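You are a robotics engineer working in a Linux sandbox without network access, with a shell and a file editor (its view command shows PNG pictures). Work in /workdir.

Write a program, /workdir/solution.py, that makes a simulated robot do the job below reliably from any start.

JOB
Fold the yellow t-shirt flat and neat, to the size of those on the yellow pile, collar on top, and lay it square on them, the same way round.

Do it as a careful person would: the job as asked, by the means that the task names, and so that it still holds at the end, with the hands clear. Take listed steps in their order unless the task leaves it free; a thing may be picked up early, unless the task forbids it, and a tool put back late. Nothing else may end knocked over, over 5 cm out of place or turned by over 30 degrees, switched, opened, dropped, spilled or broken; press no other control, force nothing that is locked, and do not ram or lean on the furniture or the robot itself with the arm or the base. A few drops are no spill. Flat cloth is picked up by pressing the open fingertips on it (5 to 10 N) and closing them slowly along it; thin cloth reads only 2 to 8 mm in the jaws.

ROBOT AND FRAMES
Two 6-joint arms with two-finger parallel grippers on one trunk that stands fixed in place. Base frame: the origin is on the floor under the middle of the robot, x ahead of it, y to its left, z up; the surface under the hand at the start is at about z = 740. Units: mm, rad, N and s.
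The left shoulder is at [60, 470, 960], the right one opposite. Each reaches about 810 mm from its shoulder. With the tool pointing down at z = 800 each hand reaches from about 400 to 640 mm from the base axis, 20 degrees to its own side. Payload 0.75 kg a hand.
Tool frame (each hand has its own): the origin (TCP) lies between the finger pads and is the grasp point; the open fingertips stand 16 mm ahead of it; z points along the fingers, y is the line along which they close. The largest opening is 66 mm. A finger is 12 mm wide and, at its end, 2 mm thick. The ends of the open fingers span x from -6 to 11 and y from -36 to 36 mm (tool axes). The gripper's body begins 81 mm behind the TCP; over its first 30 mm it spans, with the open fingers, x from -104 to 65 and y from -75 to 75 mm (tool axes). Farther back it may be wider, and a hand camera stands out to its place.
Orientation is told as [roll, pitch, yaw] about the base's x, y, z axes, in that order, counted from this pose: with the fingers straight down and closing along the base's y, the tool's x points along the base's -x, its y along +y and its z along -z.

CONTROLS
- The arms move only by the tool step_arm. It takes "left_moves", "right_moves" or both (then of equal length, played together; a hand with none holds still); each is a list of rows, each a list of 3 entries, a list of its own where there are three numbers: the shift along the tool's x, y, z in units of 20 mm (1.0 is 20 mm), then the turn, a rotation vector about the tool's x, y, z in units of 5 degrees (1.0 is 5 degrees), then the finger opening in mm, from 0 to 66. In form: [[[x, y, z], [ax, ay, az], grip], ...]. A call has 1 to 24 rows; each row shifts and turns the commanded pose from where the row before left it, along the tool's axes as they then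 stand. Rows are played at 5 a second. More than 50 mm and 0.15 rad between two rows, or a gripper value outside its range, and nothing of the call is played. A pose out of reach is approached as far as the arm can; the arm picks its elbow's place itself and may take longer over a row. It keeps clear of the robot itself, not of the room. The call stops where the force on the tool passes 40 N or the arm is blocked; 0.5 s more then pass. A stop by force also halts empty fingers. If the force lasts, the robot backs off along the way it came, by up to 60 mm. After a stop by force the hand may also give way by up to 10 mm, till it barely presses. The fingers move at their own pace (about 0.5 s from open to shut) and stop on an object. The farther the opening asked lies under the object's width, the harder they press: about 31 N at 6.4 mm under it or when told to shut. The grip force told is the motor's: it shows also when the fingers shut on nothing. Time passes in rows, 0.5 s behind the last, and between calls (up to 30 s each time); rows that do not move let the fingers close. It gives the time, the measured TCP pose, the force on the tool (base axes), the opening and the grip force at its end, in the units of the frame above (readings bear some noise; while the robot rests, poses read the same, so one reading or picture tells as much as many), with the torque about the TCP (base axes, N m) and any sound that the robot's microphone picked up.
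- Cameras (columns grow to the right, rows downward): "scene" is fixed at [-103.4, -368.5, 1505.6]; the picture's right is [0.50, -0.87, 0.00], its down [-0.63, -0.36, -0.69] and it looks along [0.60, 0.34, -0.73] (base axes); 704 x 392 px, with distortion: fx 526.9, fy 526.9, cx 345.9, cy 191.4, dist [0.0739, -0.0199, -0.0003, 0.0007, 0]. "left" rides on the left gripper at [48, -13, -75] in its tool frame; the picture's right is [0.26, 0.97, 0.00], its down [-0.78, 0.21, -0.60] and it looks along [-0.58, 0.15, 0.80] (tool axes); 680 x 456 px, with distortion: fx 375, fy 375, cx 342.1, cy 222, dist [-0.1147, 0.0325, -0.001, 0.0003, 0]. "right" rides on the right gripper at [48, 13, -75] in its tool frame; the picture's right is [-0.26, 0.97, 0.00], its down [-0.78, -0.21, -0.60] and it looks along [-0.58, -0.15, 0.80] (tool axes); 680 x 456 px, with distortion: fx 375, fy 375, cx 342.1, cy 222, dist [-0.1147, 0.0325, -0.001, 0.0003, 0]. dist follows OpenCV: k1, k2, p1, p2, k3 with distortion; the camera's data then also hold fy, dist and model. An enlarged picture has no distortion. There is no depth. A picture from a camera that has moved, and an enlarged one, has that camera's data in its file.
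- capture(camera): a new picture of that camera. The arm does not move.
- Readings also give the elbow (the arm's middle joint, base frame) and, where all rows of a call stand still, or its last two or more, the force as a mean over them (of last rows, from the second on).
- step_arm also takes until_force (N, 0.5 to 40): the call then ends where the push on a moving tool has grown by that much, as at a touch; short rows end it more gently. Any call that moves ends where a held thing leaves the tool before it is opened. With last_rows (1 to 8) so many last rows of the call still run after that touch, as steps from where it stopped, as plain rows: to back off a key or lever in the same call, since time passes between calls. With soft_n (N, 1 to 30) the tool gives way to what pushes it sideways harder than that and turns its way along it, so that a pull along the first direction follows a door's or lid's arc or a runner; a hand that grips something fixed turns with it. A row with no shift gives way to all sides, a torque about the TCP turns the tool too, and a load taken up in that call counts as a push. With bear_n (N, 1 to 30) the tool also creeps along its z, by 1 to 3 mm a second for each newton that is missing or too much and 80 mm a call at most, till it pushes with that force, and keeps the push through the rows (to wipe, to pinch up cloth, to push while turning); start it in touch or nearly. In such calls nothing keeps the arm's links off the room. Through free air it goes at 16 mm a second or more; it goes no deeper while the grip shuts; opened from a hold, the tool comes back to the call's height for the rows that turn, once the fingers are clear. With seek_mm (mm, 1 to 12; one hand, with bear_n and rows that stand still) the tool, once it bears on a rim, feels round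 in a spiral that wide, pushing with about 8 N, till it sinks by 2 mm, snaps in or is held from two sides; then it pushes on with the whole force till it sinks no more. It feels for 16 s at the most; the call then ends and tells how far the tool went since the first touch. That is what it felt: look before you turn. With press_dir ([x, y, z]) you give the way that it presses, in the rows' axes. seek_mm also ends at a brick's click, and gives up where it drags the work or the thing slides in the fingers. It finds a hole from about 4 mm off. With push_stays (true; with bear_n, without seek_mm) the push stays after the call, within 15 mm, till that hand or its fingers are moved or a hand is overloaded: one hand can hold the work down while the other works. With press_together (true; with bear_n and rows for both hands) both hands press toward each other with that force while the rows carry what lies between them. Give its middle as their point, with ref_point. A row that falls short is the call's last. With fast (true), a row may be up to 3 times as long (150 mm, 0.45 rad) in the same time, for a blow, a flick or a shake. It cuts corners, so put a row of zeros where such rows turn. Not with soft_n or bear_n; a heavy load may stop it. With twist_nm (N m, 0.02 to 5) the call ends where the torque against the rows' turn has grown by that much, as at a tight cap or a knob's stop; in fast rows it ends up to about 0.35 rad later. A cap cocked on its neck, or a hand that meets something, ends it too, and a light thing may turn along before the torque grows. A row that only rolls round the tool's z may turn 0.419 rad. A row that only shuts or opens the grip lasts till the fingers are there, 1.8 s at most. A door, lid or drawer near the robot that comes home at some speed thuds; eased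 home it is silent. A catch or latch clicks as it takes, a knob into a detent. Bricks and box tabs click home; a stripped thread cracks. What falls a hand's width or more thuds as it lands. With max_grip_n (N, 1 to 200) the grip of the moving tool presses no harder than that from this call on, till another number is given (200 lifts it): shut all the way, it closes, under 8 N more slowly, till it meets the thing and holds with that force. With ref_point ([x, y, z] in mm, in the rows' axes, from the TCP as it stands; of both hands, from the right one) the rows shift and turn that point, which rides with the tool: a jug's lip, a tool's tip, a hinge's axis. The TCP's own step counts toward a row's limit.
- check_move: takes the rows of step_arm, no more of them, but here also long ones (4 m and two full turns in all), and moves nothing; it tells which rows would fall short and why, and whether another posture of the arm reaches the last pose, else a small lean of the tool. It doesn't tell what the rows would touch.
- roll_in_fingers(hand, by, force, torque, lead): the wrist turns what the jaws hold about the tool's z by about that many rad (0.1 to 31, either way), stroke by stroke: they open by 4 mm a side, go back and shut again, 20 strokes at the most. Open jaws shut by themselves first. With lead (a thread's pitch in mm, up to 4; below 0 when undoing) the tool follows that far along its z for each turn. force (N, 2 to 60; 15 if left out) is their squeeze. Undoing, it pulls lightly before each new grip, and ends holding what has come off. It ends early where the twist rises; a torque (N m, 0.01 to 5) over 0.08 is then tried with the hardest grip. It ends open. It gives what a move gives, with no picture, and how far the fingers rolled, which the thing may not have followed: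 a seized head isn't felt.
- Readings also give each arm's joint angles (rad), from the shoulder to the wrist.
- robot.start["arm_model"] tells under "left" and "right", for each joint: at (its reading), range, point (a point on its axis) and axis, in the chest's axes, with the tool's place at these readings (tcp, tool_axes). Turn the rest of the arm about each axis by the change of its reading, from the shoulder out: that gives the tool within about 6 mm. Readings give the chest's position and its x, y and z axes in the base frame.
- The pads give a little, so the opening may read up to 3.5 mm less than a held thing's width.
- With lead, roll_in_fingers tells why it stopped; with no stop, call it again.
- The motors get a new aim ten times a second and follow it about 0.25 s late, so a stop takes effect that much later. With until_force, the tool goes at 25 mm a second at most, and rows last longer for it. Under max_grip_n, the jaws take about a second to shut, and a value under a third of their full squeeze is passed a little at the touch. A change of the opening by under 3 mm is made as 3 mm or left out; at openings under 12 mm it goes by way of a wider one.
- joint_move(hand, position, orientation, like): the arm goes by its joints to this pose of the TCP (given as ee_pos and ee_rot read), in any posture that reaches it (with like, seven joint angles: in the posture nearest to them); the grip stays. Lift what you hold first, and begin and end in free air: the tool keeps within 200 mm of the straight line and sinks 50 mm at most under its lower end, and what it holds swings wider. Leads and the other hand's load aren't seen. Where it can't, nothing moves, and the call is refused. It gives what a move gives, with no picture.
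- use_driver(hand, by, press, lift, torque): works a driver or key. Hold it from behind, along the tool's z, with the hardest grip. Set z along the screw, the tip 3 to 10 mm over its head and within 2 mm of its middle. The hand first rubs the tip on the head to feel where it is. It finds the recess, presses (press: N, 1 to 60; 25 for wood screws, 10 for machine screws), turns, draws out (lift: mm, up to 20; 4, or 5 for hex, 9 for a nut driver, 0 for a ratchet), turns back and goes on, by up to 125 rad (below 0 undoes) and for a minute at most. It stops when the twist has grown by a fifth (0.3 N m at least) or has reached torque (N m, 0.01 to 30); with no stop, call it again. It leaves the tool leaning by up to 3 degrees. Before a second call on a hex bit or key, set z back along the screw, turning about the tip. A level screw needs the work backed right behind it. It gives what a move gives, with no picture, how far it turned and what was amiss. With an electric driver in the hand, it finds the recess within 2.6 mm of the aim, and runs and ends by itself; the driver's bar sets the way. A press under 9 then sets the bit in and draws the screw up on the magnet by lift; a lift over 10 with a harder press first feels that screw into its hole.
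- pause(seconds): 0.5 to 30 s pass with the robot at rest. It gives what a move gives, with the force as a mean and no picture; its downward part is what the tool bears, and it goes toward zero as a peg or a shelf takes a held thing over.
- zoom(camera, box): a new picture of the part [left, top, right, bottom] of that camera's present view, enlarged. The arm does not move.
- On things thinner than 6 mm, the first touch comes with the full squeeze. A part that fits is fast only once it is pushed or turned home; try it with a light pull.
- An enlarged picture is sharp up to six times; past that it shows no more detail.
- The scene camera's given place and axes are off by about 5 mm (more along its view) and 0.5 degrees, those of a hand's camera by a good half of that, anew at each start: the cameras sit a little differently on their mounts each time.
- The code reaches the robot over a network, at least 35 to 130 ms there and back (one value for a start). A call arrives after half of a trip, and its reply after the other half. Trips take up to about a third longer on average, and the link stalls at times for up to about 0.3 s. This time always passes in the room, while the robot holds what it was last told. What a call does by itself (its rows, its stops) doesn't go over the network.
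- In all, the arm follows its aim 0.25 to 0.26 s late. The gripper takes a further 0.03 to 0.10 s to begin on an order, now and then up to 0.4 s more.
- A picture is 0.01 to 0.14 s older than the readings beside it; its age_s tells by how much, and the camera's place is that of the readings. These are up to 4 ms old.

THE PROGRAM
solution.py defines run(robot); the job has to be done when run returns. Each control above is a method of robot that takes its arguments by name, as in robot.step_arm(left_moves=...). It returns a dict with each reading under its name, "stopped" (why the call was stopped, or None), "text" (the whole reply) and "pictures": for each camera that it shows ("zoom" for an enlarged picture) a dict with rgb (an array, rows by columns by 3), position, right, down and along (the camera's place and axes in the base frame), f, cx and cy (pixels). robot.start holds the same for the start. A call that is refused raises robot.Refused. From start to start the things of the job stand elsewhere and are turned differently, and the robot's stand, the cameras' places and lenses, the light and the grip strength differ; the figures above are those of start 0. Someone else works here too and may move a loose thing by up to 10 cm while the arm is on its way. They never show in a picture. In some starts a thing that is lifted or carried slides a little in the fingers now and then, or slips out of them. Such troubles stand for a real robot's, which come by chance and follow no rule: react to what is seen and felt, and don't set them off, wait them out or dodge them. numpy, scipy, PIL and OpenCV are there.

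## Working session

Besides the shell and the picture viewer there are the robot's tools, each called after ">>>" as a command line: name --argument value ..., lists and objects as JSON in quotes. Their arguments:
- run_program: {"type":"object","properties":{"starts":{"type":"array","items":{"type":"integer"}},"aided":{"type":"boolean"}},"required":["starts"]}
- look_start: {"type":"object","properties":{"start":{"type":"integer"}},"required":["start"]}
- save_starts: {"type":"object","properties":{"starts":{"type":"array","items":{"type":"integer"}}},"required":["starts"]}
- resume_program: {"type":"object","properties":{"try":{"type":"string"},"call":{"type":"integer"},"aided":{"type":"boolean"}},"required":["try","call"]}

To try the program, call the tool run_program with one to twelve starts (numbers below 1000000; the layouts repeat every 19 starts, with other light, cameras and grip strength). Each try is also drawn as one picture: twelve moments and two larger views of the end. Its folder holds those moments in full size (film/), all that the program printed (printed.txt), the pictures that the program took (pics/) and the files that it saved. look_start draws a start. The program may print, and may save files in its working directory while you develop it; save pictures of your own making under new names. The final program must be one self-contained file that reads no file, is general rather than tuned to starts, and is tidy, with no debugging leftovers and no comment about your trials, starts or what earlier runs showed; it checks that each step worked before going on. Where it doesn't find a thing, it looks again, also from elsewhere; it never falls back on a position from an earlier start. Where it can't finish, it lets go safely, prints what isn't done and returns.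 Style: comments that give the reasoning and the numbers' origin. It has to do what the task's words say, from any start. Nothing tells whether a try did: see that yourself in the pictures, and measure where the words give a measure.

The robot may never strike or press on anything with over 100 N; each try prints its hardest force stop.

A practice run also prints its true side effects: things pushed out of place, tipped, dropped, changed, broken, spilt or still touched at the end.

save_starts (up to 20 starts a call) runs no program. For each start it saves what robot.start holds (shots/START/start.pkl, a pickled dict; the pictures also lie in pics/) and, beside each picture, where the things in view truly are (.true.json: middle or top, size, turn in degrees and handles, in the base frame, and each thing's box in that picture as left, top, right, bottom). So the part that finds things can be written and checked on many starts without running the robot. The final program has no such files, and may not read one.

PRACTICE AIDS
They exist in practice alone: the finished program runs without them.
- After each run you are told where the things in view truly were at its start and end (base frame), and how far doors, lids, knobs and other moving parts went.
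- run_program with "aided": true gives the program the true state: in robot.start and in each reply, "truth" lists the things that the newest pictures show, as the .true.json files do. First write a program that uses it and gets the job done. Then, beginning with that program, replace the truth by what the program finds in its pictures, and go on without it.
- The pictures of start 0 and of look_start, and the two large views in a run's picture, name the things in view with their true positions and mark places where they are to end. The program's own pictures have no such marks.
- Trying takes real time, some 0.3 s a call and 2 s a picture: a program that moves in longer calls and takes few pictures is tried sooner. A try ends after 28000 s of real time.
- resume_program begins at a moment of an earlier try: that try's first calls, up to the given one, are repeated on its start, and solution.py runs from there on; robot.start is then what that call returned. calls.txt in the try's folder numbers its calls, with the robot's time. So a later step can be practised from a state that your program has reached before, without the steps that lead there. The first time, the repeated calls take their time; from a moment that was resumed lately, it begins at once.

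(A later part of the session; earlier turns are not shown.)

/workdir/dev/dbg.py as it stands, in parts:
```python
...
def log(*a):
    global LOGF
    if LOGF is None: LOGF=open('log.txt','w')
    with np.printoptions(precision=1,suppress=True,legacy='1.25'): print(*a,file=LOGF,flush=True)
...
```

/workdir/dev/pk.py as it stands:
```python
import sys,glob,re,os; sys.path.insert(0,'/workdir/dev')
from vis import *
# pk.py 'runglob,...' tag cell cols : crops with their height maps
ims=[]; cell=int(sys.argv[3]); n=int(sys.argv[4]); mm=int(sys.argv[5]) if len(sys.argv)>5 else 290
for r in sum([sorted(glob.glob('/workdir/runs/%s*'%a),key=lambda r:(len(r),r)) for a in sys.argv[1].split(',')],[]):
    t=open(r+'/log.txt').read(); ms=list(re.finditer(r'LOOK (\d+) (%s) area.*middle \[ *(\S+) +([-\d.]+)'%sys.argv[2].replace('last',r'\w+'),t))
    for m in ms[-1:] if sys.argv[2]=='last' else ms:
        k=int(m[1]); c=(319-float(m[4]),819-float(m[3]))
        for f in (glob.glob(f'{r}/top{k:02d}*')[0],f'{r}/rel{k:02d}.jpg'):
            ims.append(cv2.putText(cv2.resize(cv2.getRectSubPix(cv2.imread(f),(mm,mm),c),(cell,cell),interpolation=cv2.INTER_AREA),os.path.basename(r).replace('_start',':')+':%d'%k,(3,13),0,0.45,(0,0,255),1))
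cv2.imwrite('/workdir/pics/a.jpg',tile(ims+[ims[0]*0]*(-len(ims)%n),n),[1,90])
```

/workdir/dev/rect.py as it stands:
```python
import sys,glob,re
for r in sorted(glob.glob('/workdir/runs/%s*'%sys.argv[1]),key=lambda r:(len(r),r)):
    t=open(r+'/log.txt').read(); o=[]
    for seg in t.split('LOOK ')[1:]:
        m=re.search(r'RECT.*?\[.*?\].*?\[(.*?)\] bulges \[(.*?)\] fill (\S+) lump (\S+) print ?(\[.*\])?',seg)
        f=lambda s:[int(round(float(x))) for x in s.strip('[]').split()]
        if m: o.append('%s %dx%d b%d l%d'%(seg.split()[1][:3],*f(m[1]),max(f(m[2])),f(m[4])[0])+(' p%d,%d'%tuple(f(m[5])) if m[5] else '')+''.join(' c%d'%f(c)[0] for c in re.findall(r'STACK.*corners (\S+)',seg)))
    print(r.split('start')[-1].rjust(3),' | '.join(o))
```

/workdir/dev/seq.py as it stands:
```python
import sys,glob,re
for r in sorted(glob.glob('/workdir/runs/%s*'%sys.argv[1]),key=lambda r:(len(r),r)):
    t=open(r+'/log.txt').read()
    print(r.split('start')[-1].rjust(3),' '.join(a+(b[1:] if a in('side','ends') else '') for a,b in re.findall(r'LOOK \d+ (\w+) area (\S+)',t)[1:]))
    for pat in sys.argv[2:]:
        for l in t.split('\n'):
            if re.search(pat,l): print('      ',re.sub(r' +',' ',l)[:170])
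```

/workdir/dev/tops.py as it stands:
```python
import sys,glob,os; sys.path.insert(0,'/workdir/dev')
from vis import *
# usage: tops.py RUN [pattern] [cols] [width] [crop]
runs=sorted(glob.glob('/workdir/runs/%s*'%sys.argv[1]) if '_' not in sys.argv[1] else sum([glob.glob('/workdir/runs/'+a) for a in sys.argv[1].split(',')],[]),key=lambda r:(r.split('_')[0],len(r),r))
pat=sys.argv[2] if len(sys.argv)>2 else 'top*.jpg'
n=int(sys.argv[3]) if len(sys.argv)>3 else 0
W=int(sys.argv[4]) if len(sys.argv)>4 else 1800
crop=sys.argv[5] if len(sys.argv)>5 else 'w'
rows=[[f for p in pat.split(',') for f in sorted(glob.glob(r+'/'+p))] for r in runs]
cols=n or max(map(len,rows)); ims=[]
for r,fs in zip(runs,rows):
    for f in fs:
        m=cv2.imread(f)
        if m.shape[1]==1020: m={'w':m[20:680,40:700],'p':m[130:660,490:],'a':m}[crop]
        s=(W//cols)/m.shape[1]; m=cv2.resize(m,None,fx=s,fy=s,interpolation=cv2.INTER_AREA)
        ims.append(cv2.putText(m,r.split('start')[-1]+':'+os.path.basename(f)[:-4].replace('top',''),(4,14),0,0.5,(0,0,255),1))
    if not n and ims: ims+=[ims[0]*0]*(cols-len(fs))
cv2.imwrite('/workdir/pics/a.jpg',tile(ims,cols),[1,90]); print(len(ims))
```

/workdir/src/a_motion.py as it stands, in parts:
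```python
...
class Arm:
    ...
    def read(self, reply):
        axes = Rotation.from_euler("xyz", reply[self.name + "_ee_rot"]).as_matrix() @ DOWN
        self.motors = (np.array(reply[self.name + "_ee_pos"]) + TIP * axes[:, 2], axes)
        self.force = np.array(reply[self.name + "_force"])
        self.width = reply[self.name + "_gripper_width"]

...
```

>>> run_program --starts '[381,416,436,442,467,483,495,530,550,560,577,599]' --aided true

```text
start 381: the program ran to its end; ended at 341 s after 270 calls; force stops 0; side effects: none; picture: runs/049_start381/film.png
truly, at the start (base frame, mm): yellow t-shirt middle [435.0, -70.0, 762.0], its own corners (two of the hem, then the upper outer ends) [[385.0, -95.0, 743.0], [439.0, -64.0, 742.0], [469.0, -131.0, 741.0], [389.0, 44.0, 741.0]], the middle of its top edge [480.0, -34.0, 742.0], 22% lying open; folded yellow t-shirt middle [511.0, -392.0, 771.0], turned -117.0 degrees; folded yellow t-shirt middle [504.0, -394.0, 750.0], turned -120.0 degrees
truly, at the end (base frame, mm): yellow t-shirt middle [494.0, -384.0, 795.0], its own corners (two of the hem, then the upper outer ends) [[586.0, -395.0, 791.0], [565.0, -447.0, 788.0], [549.0, -363.0, 797.0], [486.0, -390.0, 788.0]], the middle of its top edge [595.0, -429.0, 783.0], 27% lying open; folded yellow t-shirt middle [511.0, -393.0, 771.0], turned -117.0 degrees; folded yellow t-shirt middle [504.0, -394.0, 750.0], turned -120.0 degrees

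start 416: the program ran to its end; ended at 324 s after 244 calls; force stops 0; side effects: none; picture: runs/049_start416/film.png
truly, at the start (base frame, mm): yellow t-shirt middle [407.0, -105.0, 762.0], its own corners (two of the hem, then the upper outer ends) [[354.0, -121.0, 743.0], [412.0, -100.0, 742.0], [430.0, -172.0, 741.0], [382.0, 15.0, 742.0]], the middle of its top edge [458.0, -78.0, 742.0], 22% lying open; folded yellow t-shirt middle [495.0, -438.0, 771.0], turned -99.0 degrees; folded yellow t-shirt middle [492.0, -451.0, 750.0], turned -102.0 degrees
truly, at the end (base frame, mm): yellow t-shirt middle [479.0, -429.0, 797.0], its own corners (two of the hem, then the upper outer ends) [[577.0, -417.0, 791.0], [572.0, -468.0, 787.0], [525.0, -401.0, 804.0], [461.0, -440.0, 789.0]], the middle of its top edge [589.0, -432.0, 787.0], 25% lying open; folded yellow t-shirt middle [501.0, -448.0, 771.0], turned -99.0 degrees; folded yellow t-shirt middle [493.0, -453.0, 750.0], turned -102.0 degrees
truly, parts that move: fourth bench drawer slides from 0 (shut) to 360 (open) mm: 0 at the start, 0 to 0 on the way, 0 at the end

start 436: the program ran to its end; ended at 383 s after 278 calls; force stops 0; side effects: none; picture: runs/049_start436/film.png
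truly, at the start (base frame, mm): yellow t-shirt middle [465.0, -30.0, 762.0], its own corners (two of the hem, then the upper outer ends) [[410.0, -31.0, 743.0], [472.0, -26.0, 742.0], [471.0, -100.0, 741.0], [471.0, 93.0, 742.0]], the middle of its top edge [522.0, -16.0, 742.0], 22% lying open; folded yellow t-shirt middle [503.0, -366.0, 771.0], turned -78.0 degrees; folded yellow t-shirt middle [505.0, -368.0, 750.0], turned -80.0 degrees
truly, at the end (base frame, mm): yellow t-shirt middle [491.0, -363.0, 795.0], its own corners (two of the hem, then the upper outer ends) [[583.0, -294.0, 790.0], [590.0, -363.0, 788.0], [515.0, -315.0, 796.0], [480.0, -357.0, 794.0]], the middle of its top edge [595.0, -329.0, 790.0], 26% lying open; folded yellow t-shirt middle [503.0, -366.0, 771.0], turned -78.0 degrees; folded yellow t-shirt middle [505.0, -368.0, 750.0], turned -80.0 degrees
truly, parts that move: fourth bench drawer slides from 0 (shut) to 360 (open) mm: 0 at the start, 0 to 0 on the way, 0 at the end

start 442: the program ran to its end; ended at 333 s after 241 calls; force stops 0; side effects: none; picture: runs/049_start442/film.png
truly, at the start (base frame, mm): yellow t-shirt middle [458.0, -106.0, 762.0], its own corners (two of the hem, then the upper outer ends) [[420.0, -146.0, 743.0], [460.0, -99.0, 742.0], [512.0, -152.0, 741.0], [375.0, -15.0, 742.0]], the middle of its top edge [488.0, -57.0, 742.0], 22% lying open; folded yellow t-shirt middle [522.0, -367.0, 771.0], turned -103.0 degrees; folded yellow t-shirt middle [518.0, -378.0, 750.0], turned -106.0 degrees
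truly, at the end (base frame, mm): yellow t-shirt middle [507.0, -369.0, 796.0], its own corners (two of the hem, then the upper outer ends) [[607.0, -361.0, 791.0], [597.0, -407.0, 788.0], [563.0, -338.0, 798.0], [497.0, -384.0, 790.0]], the middle of its top edge [607.0, -396.0, 795.0], 25% lying open; folded yellow t-shirt middle [522.0, -368.0, 771.0], turned -103.0 degrees; folded yellow t-shirt middle [518.0, -378.0, 750.0], turned -106.0 degrees

start 467: the program ran to its end; ended at 476 s after 338 calls; force stops 0; side effects: none; picture: runs/049_start467/film.png
truly, at the start (base frame, mm): yellow t-shirt middle [335.0, -106.0, 762.0], its own corners (two of the hem, then the upper outer ends) [[298.0, -147.0, 743.0], [336.0, -99.0, 742.0], [390.0, -149.0, 741.0], [248.0, -18.0, 741.0]], the middle of its top edge [362.0, -55.0, 742.0], 21% lying open; folded yellow t-shirt middle [341.0, -536.0, 771.0], turned -81.0 degrees; folded yellow t-shirt middle [343.0, -539.0, 750.0], turned -84.0 degrees
truly, at the end (base frame, mm): yellow t-shirt middle [325.0, -528.0, 793.0], its own corners (two of the hem, then the upper outer ends) [[410.0, -482.0, 789.0], [412.0, -548.0, 787.0], [340.0, -468.0, 803.0], [347.0, -518.0, 786.0]], the middle of its top edge [429.0, -524.0, 786.0], 26% lying open; folded yellow t-shirt middle [328.0, -560.0, 771.0], turned -79.0 degrees; folded yellow t-shirt middle [343.0, -540.0, 750.0], turned -84.0 degrees
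truly, parts that move: fourth bench drawer slides from 0 (shut) to 360 (open) mm: 0 at the start, 0 to 0 on the way, 0 at the end

start 483: the program ran to its end; ended at 352 s after 282 calls; force stops 0; side effects: none; picture: runs/049_start483/film.png
truly, at the start (base frame, mm): yellow t-shirt middle [367.0, -153.0, 762.0], its own corners (two of the hem, then the upper outer ends) [[312.0, -158.0, 743.0], [373.0, -149.0, 742.0], [377.0, -223.0, 741.0], [365.0, -30.0, 742.0]], the middle of its top edge [422.0, -136.0, 742.0], 22% lying open; folded yellow t-shirt middle [360.0, -464.0, 771.0], turned -116.0 degrees; folded yellow t-shirt middle [353.0, -466.0, 750.0], turned -119.0 degrees
truly, at the end (base frame, mm): yellow t-shirt middle [350.0, -457.0, 794.0], its own corners (two of the hem, then the upper outer ends) [[448.0, -451.0, 792.0], [415.0, -525.0, 788.0], [407.0, -451.0, 800.0], [348.0, -444.0, 789.0]], the middle of its top edge [446.0, -520.0, 783.0], 29% lying open; folded yellow t-shirt middle [359.0, -464.0, 771.0], turned -116.0 degrees; folded yellow t-shirt middle [353.0, -466.0, 750.0], turned -119.0 degrees
truly, parts that move: fourth bench drawer slides from 0 (shut) to 360 (open) mm: 0 at the start, 0 to 0 on the way, 0 at the end

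start 495: the program ran to its end; ended at 511 s after 340 calls; force stops 0; side effects: party tee is still touched; picture: runs/049_start495/film.png
truly, at the start (base frame, mm): yellow t-shirt middle [435.0, -70.0, 762.0], its own corners (two of the hem, then the upper outer ends) [[385.0, -95.0, 743.0], [439.0, -64.0, 742.0], [469.0, -131.0, 741.0], [389.0, 44.0, 741.0]], the middle of its top edge [480.0, -34.0, 742.0], 22% lying open; folded yellow t-shirt middle [511.0, -392.0, 771.0], turned -117.0 degrees; folded yellow t-shirt middle [504.0, -394.0, 750.0], turned -120.0 degrees
truly, at the end (base frame, mm): yellow t-shirt middle [350.0, -9.0, 748.0], its own corners (two of the hem, then the upper outer ends) [[374.0, -230.0, 748.0], [325.0, -231.0, 746.0], [419.0, 102.0, 755.0], [329.0, 87.0, 762.0]], the middle of its top edge [344.0, 187.0, 742.0], 48% lying open; folded yellow t-shirt middle [504.0, -394.0, 750.0], turned -120.0 degrees; folded yellow t-shirt middle [511.0, -392.0, 771.0], turned -117.0 degrees
truly, parts that move: fourth bench drawer slides from 0 (shut) to 360 (open) mm: 0 at the start, 0 to 0 on the way, 0 at the end
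Looking again: the right hand missed the cloth.
GiveUp('the shirt does not lie neatly folded on the pile')

start 530: the program ran to its end; ended at 331 s after 268 calls; force stops 0; side effects: none; picture: runs/049_start530/film.png
truly, at the start (base frame, mm): yellow t-shirt middle [407.0, -105.0, 762.0], its own corners (two of the hem, then the upper outer ends) [[354.0, -121.0, 743.0], [412.0, -100.0, 742.0], [430.0, -172.0, 741.0], [382.0, 15.0, 742.0]], the middle of its top edge [458.0, -78.0, 742.0], 22% lying open; folded yellow t-shirt middle [495.0, -438.0, 771.0], turned -99.0 degrees; folded yellow t-shirt middle [492.0, -451.0, 750.0], turned -102.0 degrees
truly, at the end (base frame, mm): yellow t-shirt middle [478.0, -438.0, 795.0], its own corners (two of the hem, then the upper outer ends) [[563.0, -416.0, 791.0], [564.0, -481.0, 787.0], [525.0, -406.0, 800.0], [470.0, -447.0, 786.0]], the middle of its top edge [588.0, -448.0, 783.0], 27% lying open; folded yellow t-shirt middle [495.0, -439.0, 771.0], turned -99.0 degrees; folded yellow t-shirt middle [492.0, -451.0, 750.0], turned -102.0 degrees
truly, parts that move: fourth bench drawer slides from 0 (shut) to 360 (open) mm: 0 at the start, 0 to 0 on the way, 0 at the end

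start 550: the program ran to its end; ended at 364 s after 278 calls; force stops 0; side effects: none; picture: runs/049_start550/film.png
truly, at the start (base frame, mm): yellow t-shirt middle [465.0, -30.0, 762.0], its own corners (two of the hem, then the upper outer ends) [[410.0, -31.0, 743.0], [472.0, -27.0, 742.0], [471.0, -100.0, 741.0], [472.0, 93.0, 742.0]], the middle of its top edge [522.0, -17.0, 742.0], 22% lying open; folded yellow t-shirt middle [503.0, -366.0, 771.0], turned -78.0 degrees; folded yellow t-shirt middle [505.0, -368.0, 750.0], turned -80.0 degrees
truly, at the end (base frame, mm): yellow t-shirt middle [485.0, -369.0, 795.0], its own corners (two of the hem, then the upper outer ends) [[582.0, -303.0, 789.0], [580.0, -393.0, 787.0], [500.0, -309.0, 804.0], [469.0, -375.0, 792.0]], the middle of its top edge [592.0, -341.0, 787.0], 25% lying open; folded yellow t-shirt middle [503.0, -366.0, 771.0], turned -78.0 degrees; folded yellow t-shirt middle [505.0, -368.0, 750.0], turned -80.0 degrees
truly, parts that move: fourth bench drawer slides from 0 (shut) to 360 (open) mm: 0 at the start, 0 to 0 on the way, 0 at the end

start 560: the program ran to its end; ended at 304 s after 243 calls; force stops 0; side effects: none; picture: runs/049_start560/film.png
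truly, at the start (base frame, mm): yellow t-shirt middle [301.0, -127.0, 762.0], its own corners (two of the hem, then the upper outer ends) [[256.0, -160.0, 743.0], [304.0, -120.0, 742.0], [345.0, -181.0, 741.0], [234.0, -23.0, 742.0]], the middle of its top edge [339.0, -83.0, 742.0], 22% lying open; folded yellow t-shirt middle [369.0, -387.0, 771.0], turned -79.0 degrees
truly, at the end (base frame, mm): yellow t-shirt middle [353.0, -391.0, 794.0], its own corners (two of the hem, then the upper outer ends) [[447.0, -346.0, 791.0], [455.0, -380.0, 790.0], [371.0, -340.0, 795.0], [352.0, -421.0, 792.0]], the middle of its top edge [459.0, -371.0, 792.0], 26% lying open; folded yellow t-shirt middle [369.0, -387.0, 771.0], turned -79.0 degrees; folded yellow t-shirt middle [371.0, -389.0, 750.0], turned -81.0 degrees
truly, parts that move: fourth bench drawer slides from 0 (shut) to 360 (open) mm: 0 at the start, 0 to 0 on the way, 0 at the end

start 577: the program ran to its end; ended at 345 s after 268 calls; force stops 0; side effects: none; picture: runs/049_start577/film.png
truly, at the start (base frame, mm): yellow t-shirt middle [384.0, -96.0, 762.0], its own corners (two of the hem, then the upper outer ends) [[337.0, -125.0, 743.0], [387.0, -90.0, 742.0], [424.0, -154.0, 741.0], [327.0, 13.0, 742.0]], the middle of its top edge [425.0, -56.0, 742.0], 22% lying open; folded yellow t-shirt middle [462.0, -498.0, 771.0], turned -109.0 degrees; folded yellow t-shirt middle [457.0, -504.0, 750.0], turned -112.0 degrees
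truly, at the end (base frame, mm): yellow t-shirt middle [446.0, -488.0, 795.0], its own corners (two of the hem, then the upper outer ends) [[528.0, -490.0, 792.0], [518.0, -577.0, 783.0], [491.0, -457.0, 802.0], [453.0, -491.0, 786.0]], the middle of its top edge [548.0, -522.0, 783.0], 28% lying open; folded yellow t-shirt middle [462.0, -498.0, 771.0], turned -109.0 degrees; folded yellow t-shirt middle [457.0, -504.0, 750.0], turned -112.0 degrees

start 599: the program ran to its end; ended at 358 s after 293 calls; force stops 0; side effects: none; picture: runs/049_start599/film.png
truly, at the start (base frame, mm): yellow t-shirt middle [323.0, -136.0, 762.0], its own corners (two of the hem, then the upper outer ends) [[267.0, -139.0, 743.0], [329.0, -132.0, 742.0], [330.0, -206.0, 741.0], [325.0, -13.0, 742.0]], the middle of its top edge [378.0, -121.0, 742.0], 22% lying open; folded yellow t-shirt middle [334.0, -489.0, 771.0], turned -85.0 degrees; folded yellow t-shirt middle [336.0, -495.0, 750.0], turned -88.0 degrees
truly, at the end (base frame, mm): yellow t-shirt middle [322.0, -486.0, 795.0], its own corners (two of the hem, then the upper outer ends) [[422.0, -447.0, 791.0], [417.0, -513.0, 788.0], [346.0, -449.0, 804.0], [306.0, -494.0, 794.0]], the middle of its top edge [426.0, -479.0, 793.0], 25% lying open; folded yellow t-shirt middle [334.0, -489.0, 771.0], turned -85.0 degrees; folded yellow t-shirt middle [336.0, -495.0, 750.0], turned -88.0 degrees
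truly, parts that move: fourth bench drawer slides from 0 (shut) to 360 (open) mm: 0 at the start, 0 to 0 on the way, 0 at the end
Looking again: the pinch has not taken all layers.
```

```bash
cd /workdir; python3 dev/seq.py 049 '^VAR' | tr -d '\n' | sed 's/ *VAR \([0-9]* [0-9]* [0-9][0-9]\)/ [\1]\n/g'; python3 dev/rect.py 049; python3 dev/pk.py 049 last 320 6 330
```

```text
381 drag ends.59 side.97 first strip turned half slid towed squared [1 334 75]
416 drag ends.60 side.98 first strip turned half slid towed [17 323 50]
436 drag ends.60 ends.91 side.95 first strip turned half slid towed squared [18 334 75]
442 drag ends.58 side.98 first strip turned half slid towed [5 334 75]
467 drag ends.61 drag ends.62 drag ends.59 side.98 first strip turned half slid towed squared [11 334 50]
483 drag ends.61 side.93 first strip turned half slid towed squared [8 334 50]
495 drag ends.60 side.92 side.91 side.94 drag ends.53 drag endsX ends.52 ends.88 side.85 side.91 side.94 first [1 323 75]
530 drag ends.61 side.99 first strip turned half slid towed squared [17 334 75]
550 drag ends.59 ends.92 side.93 first strip turned half slid towed squared [18 323 50]
560 drag ends.61 side.02 first strip turned half slid towed [9 334 50]
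577 drag ends.60 side.94 first strip turned half slid towed squared [7 323 75]
599 drag ends.65 side.95 first strip turned half slid towedX towed squared [10 334 75]
381 str 436x172 b3 l8 | tur 438x172 b5 l11 | hal 226x176 b3 l11 p-146,-8 | sli 224x176 b3 l9 p-148,-12 | tow 229x191 b4 l11 p-148,-8 c24 | squ 226x191 b3 l7 p-143,-7 c10
416 str 432x174 b6 l10 | tur 429x169 b4 l12 | hal 228x178 b2 l24 p-148,-11 | sli 226x183 b3 l22 p-153,-15 | tow 223x190 b4 l26 p-146,-12 c6
436 str 434x173 b7 l13 | tur 444x167 b10 l13 | hal 226x184 b4 l22 p-150,-17 | sli 227x185 b3 l15 p-150,-18 | tow 220x194 b3 l15 p-153,-22 c17 | squ 221x190 b3 l12 p-149,-20 c5
442 str 437x174 b5 l10 | tur 440x173 b5 l11 | hal 222x180 b3 l12 p-146,-12 | sli 222x186 b5 l12 p-148,-16 | tow 223x190 b4 l14 p-146,-16 c9
467 str 438x174 b3 l12 | tur 436x171 b4 l13 | hal 216x196 b4 l9 p-139,-18 | sli 218x196 b4 l5 p-142,-23 | tow 223x200 b3 l7 p-153,-29 | squ 218x201 b3 l7 p-144,-23 c13
483 str 434x178 b6 l10 | tur 433x176 b6 l15 | hal 230x188 b2 l11 p-144,-13 | sli 228x190 b3 l9 p-144,-12 | tow 222x198 b3 l11 p-143,-16 c17 | squ 221x202 b4 l14 p-140,-16 c7
495 
530 str 434x179 b4 l13 | tur 438x176 b3 l11 | hal 228x190 b4 l13 p-142,-10 | sli 230x194 b3 l11 p-148,-16 | tow 228x201 b6 l12 p-143,-11 c28 | squ 228x201 b3 l8 p-143,-10 c18
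550 str 434x177 b9 l14 | tur 440x170 b6 l14 | hal 227x183 b6 l19 p-147,-18 | sli 228x185 b4 l13 p-145,-20 | tow 221x190 b5 l13 p-148,-25 c16 | squ 221x185 b3 l14 p-146,-24 c9
560 str 438x170 b4 l10 | tur 442x169 b4 l10 | hal 232x180 b4 l10 p-153,-5 | sli 228x178 b4 l10 p-153,-7 | tow 219x189 b3 l9 p-151,-9 c8
577 str 441x181 b7 l13 | tur 435x182 b10 l18 | hal 228x190 b6 l24 p-139,-15 | sli 227x193 b5 l14 p-146,-12 | tow 223x204 b5 l12 p-141,-15 c30 | squ 224x207 b5 l8 p-140,-14 c17
599 str 436x176 b4 l8 | tur 438x171 b3 l9 | hal 220x186 b6 l16 p-138,-7 | sli 219x186 b2 l17 p-141,-14 | tow 214x188 b2 l20 p-141,-13 | tow 212x199 b3 l18 p-148,-20 c13 | squ 216x197 b3 l15 p-148,-19 c9
```

View /workdir/pics/a.jpg

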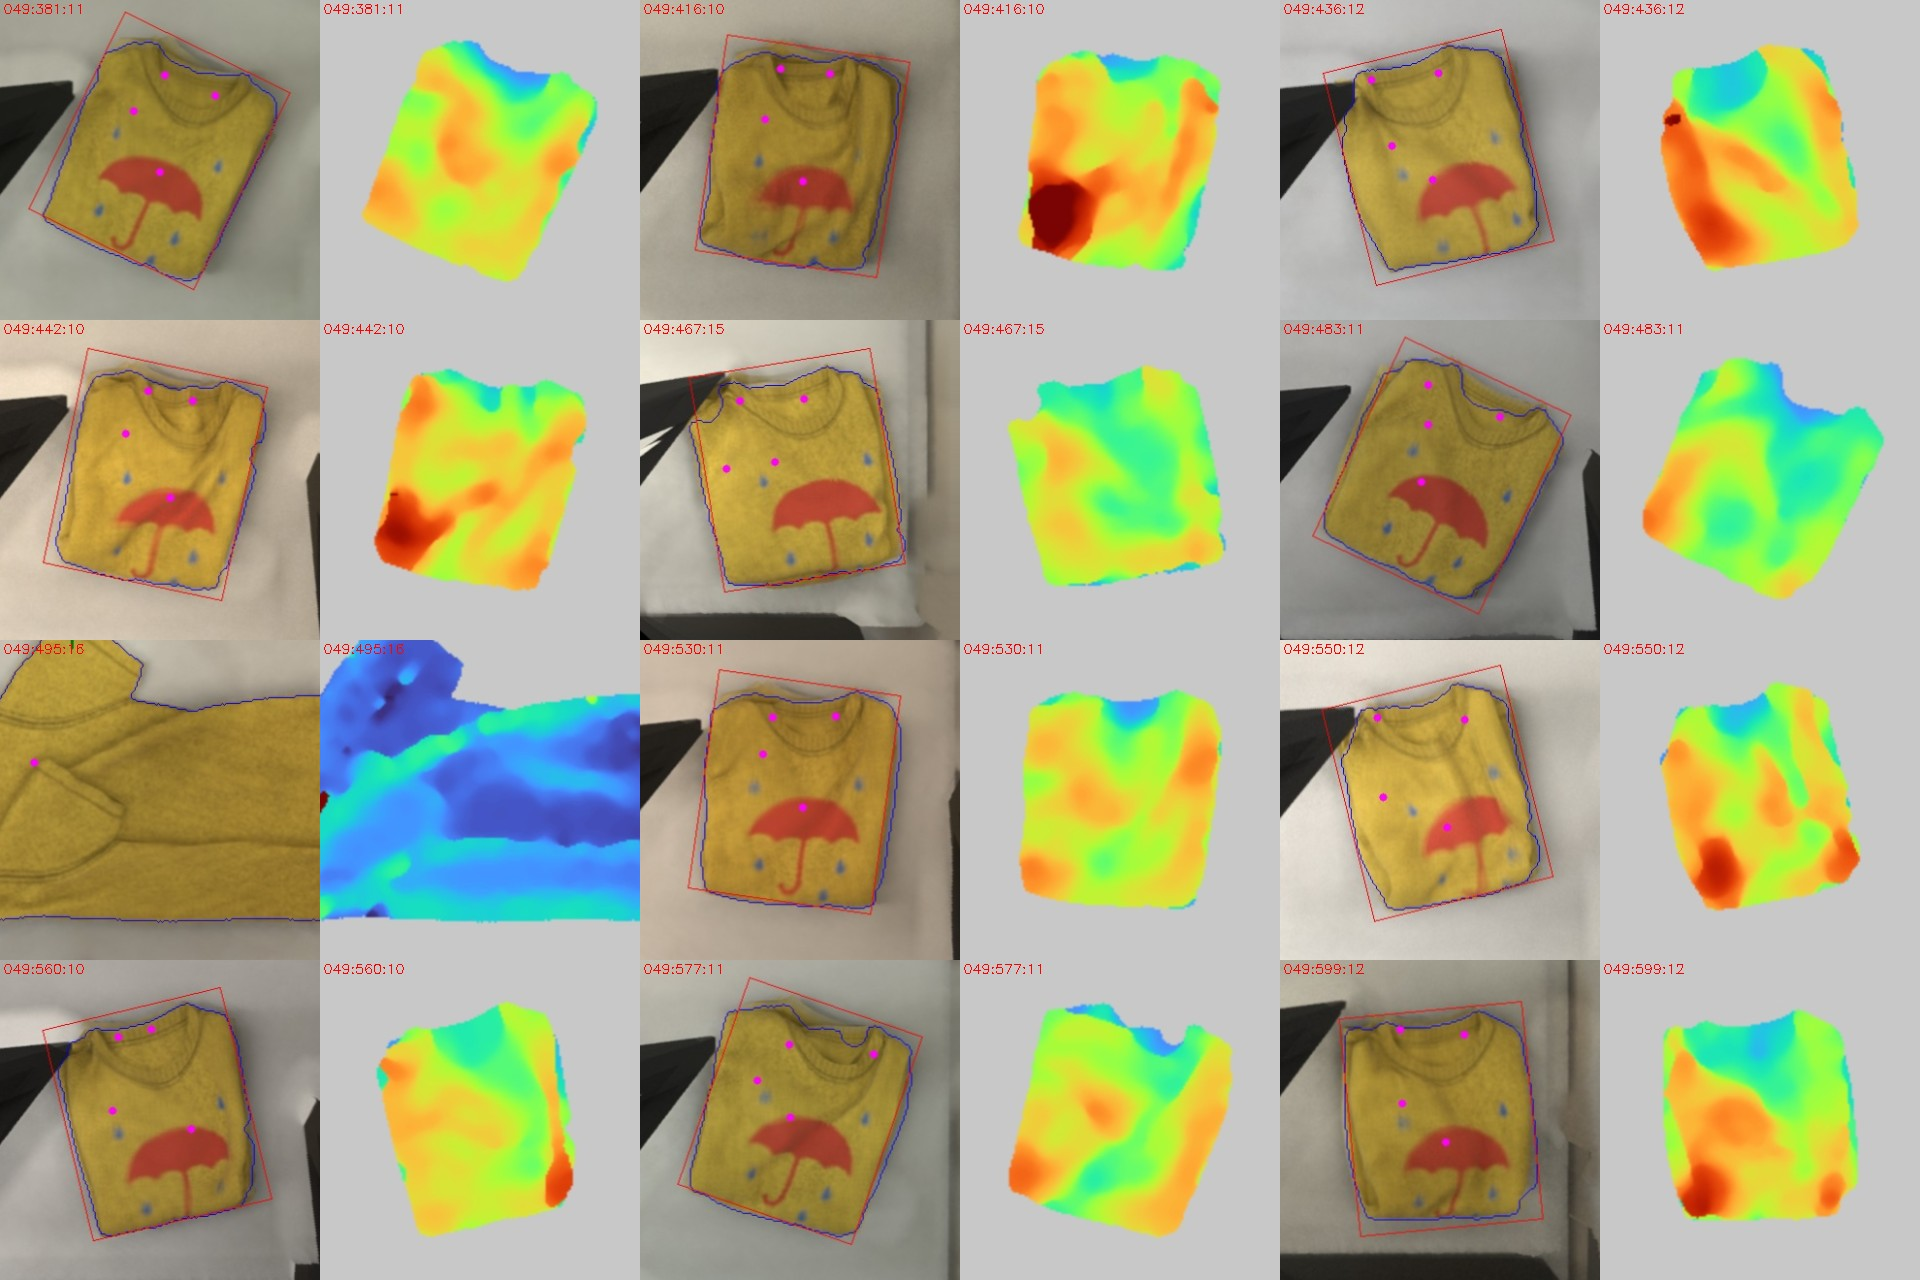

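```bash
cd /workdir && grep -hE "PILE|pile truth|STACK" runs/049_start467/log.txt | cut -c1-130; tail -12 runs/049_start495/log.txt | grep "#" | cut -c1-150; grep -l "party" -r shots start0 runs/0{47,48,49}*/pics 2>/dev/null | head -3; python3 - <<'E'
import cv2,numpy as np
a=[cv2.imread(f'/workdir/runs/049_start{n}/film.png')[590:] for n in(467,495)]
cv2.imwrite('/workdir/pics/a.jpg',np.vstack(a))
E
```

```text
PILE [ 338.4 -541.2] 9.0 [224.2 188.2] 35.0 truth ([341.0, -536.0, 771.0], 9.0)
PILE [ 338.5 -541.2] 9.0 [223.9 188.2] 35.4 truth ([341.0, -536.0, 771.0], 9.0)
PILE [ 338.2 -540.9] 9.0 [224.5 188.3] 35.7 truth ([341.0, -536.0, 771.0], 9.0)
  pile truth ([327.0, -560.0, 771.0], 11.0)
  pile truth ([328.0, -560.0, 771.0], 11.0)
  STACK off [-6.4  0.6] 2.0 corners 13.3
```

View /workdir/pics/a.jpg

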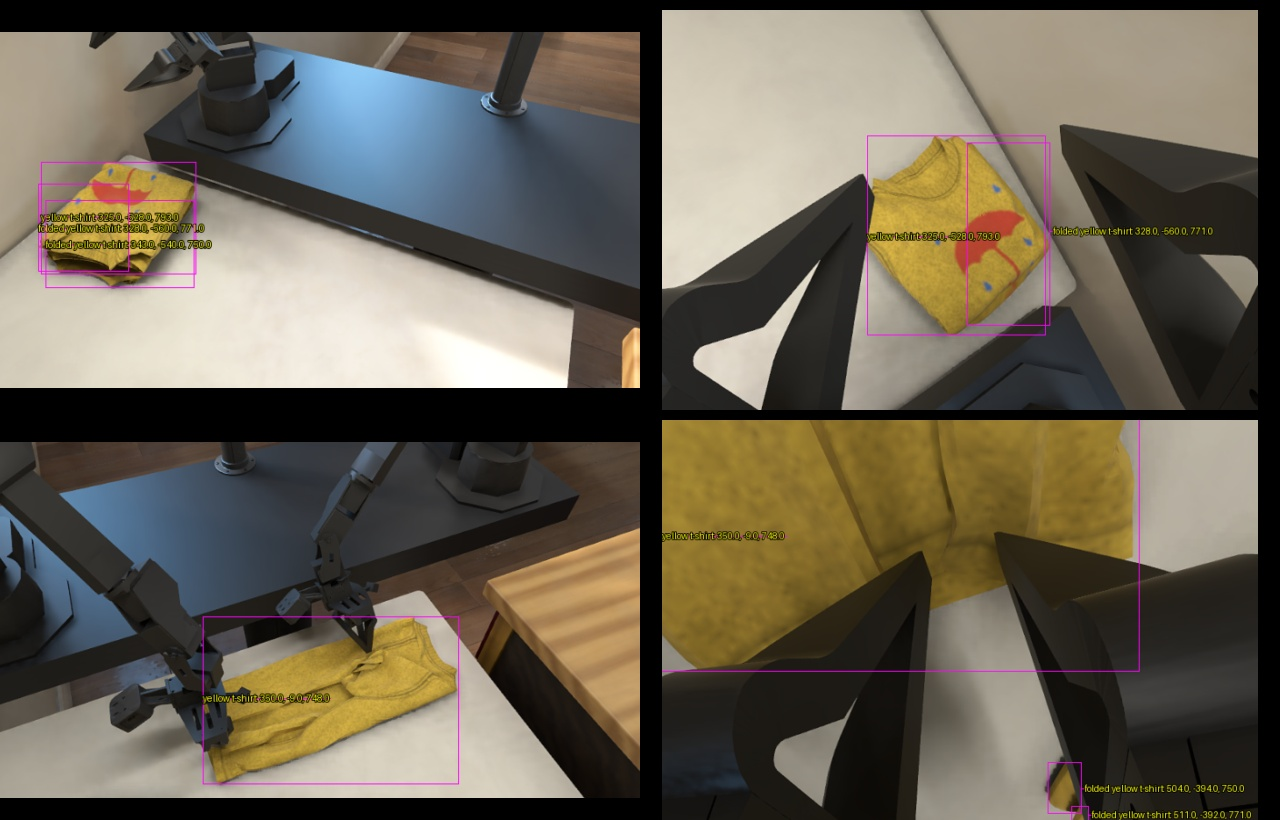

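```bash
cd /workdir && python3 - <<'E'
import re,glob
for r in sorted(glob.glob('/workdir/runs/04[789]*')):
    t=open(r+'/log.txt').read()
    z=re.findall(r"TRUTH (strip|turned|half|slid|towed|squared) .*'top_z': (\S+),",t)
    print(r.split('start')[-1],','.join(str(int(float(b))-(782 if a in('towed','squared') else 740)) for a,b in z),end=' | ')
E
python3 dev/tops.py 049 'top*_first.jpg,top*_strip.jpg' 6 1920
```

```text
1 33,28,39,39,49 | 10 34,33,42,41,36,37 | 11 31,30,42,39,38,37 | 15 33,31,39,39,38,38,39 | 16 33,27,41,39,35,35 | 18 25,24,40,39 | 2 31,29,37,35,35,35 | 3 30,28,43,41,32,27,34 | 5 34,34,43,41,41,38 | 7 35,32,46,44,43,41 | 8 30,30,39,37,35,34 | 9 33,34,37,34,33,34 | 108 33,34,44,39,48,45 | 131 26,26,37,37,44 | 148 40,35,44,43,39,39 | 170  | 171 36,33,48,42,40 | 194 30,28,39,37,37,35 | 20 29 | 221 36,36,45,43,39,37 | 242 40,40,46,44,42,40 | 41 29,29,40,40,39,35 | 62 31,30,40,40,40,36,37 | 82 27,23,47,45,42,40 | 381 29,29,41,39,40,34 | 416 33,34,62,60,61 | 436 32,32,52,48,43,43 | 442 36,27,46,45,48 | 467 32,31,38,37,35,33 | 483 28,27,42,40,37,40 | 495  | 530 31,28,40,39,43,37 | 550 35,33,51,47,45,45 | 560 28,28,41,41,42 | 577 30,29,47,43,43,38 | 599 29,28,51,50,46,45 | 23
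```

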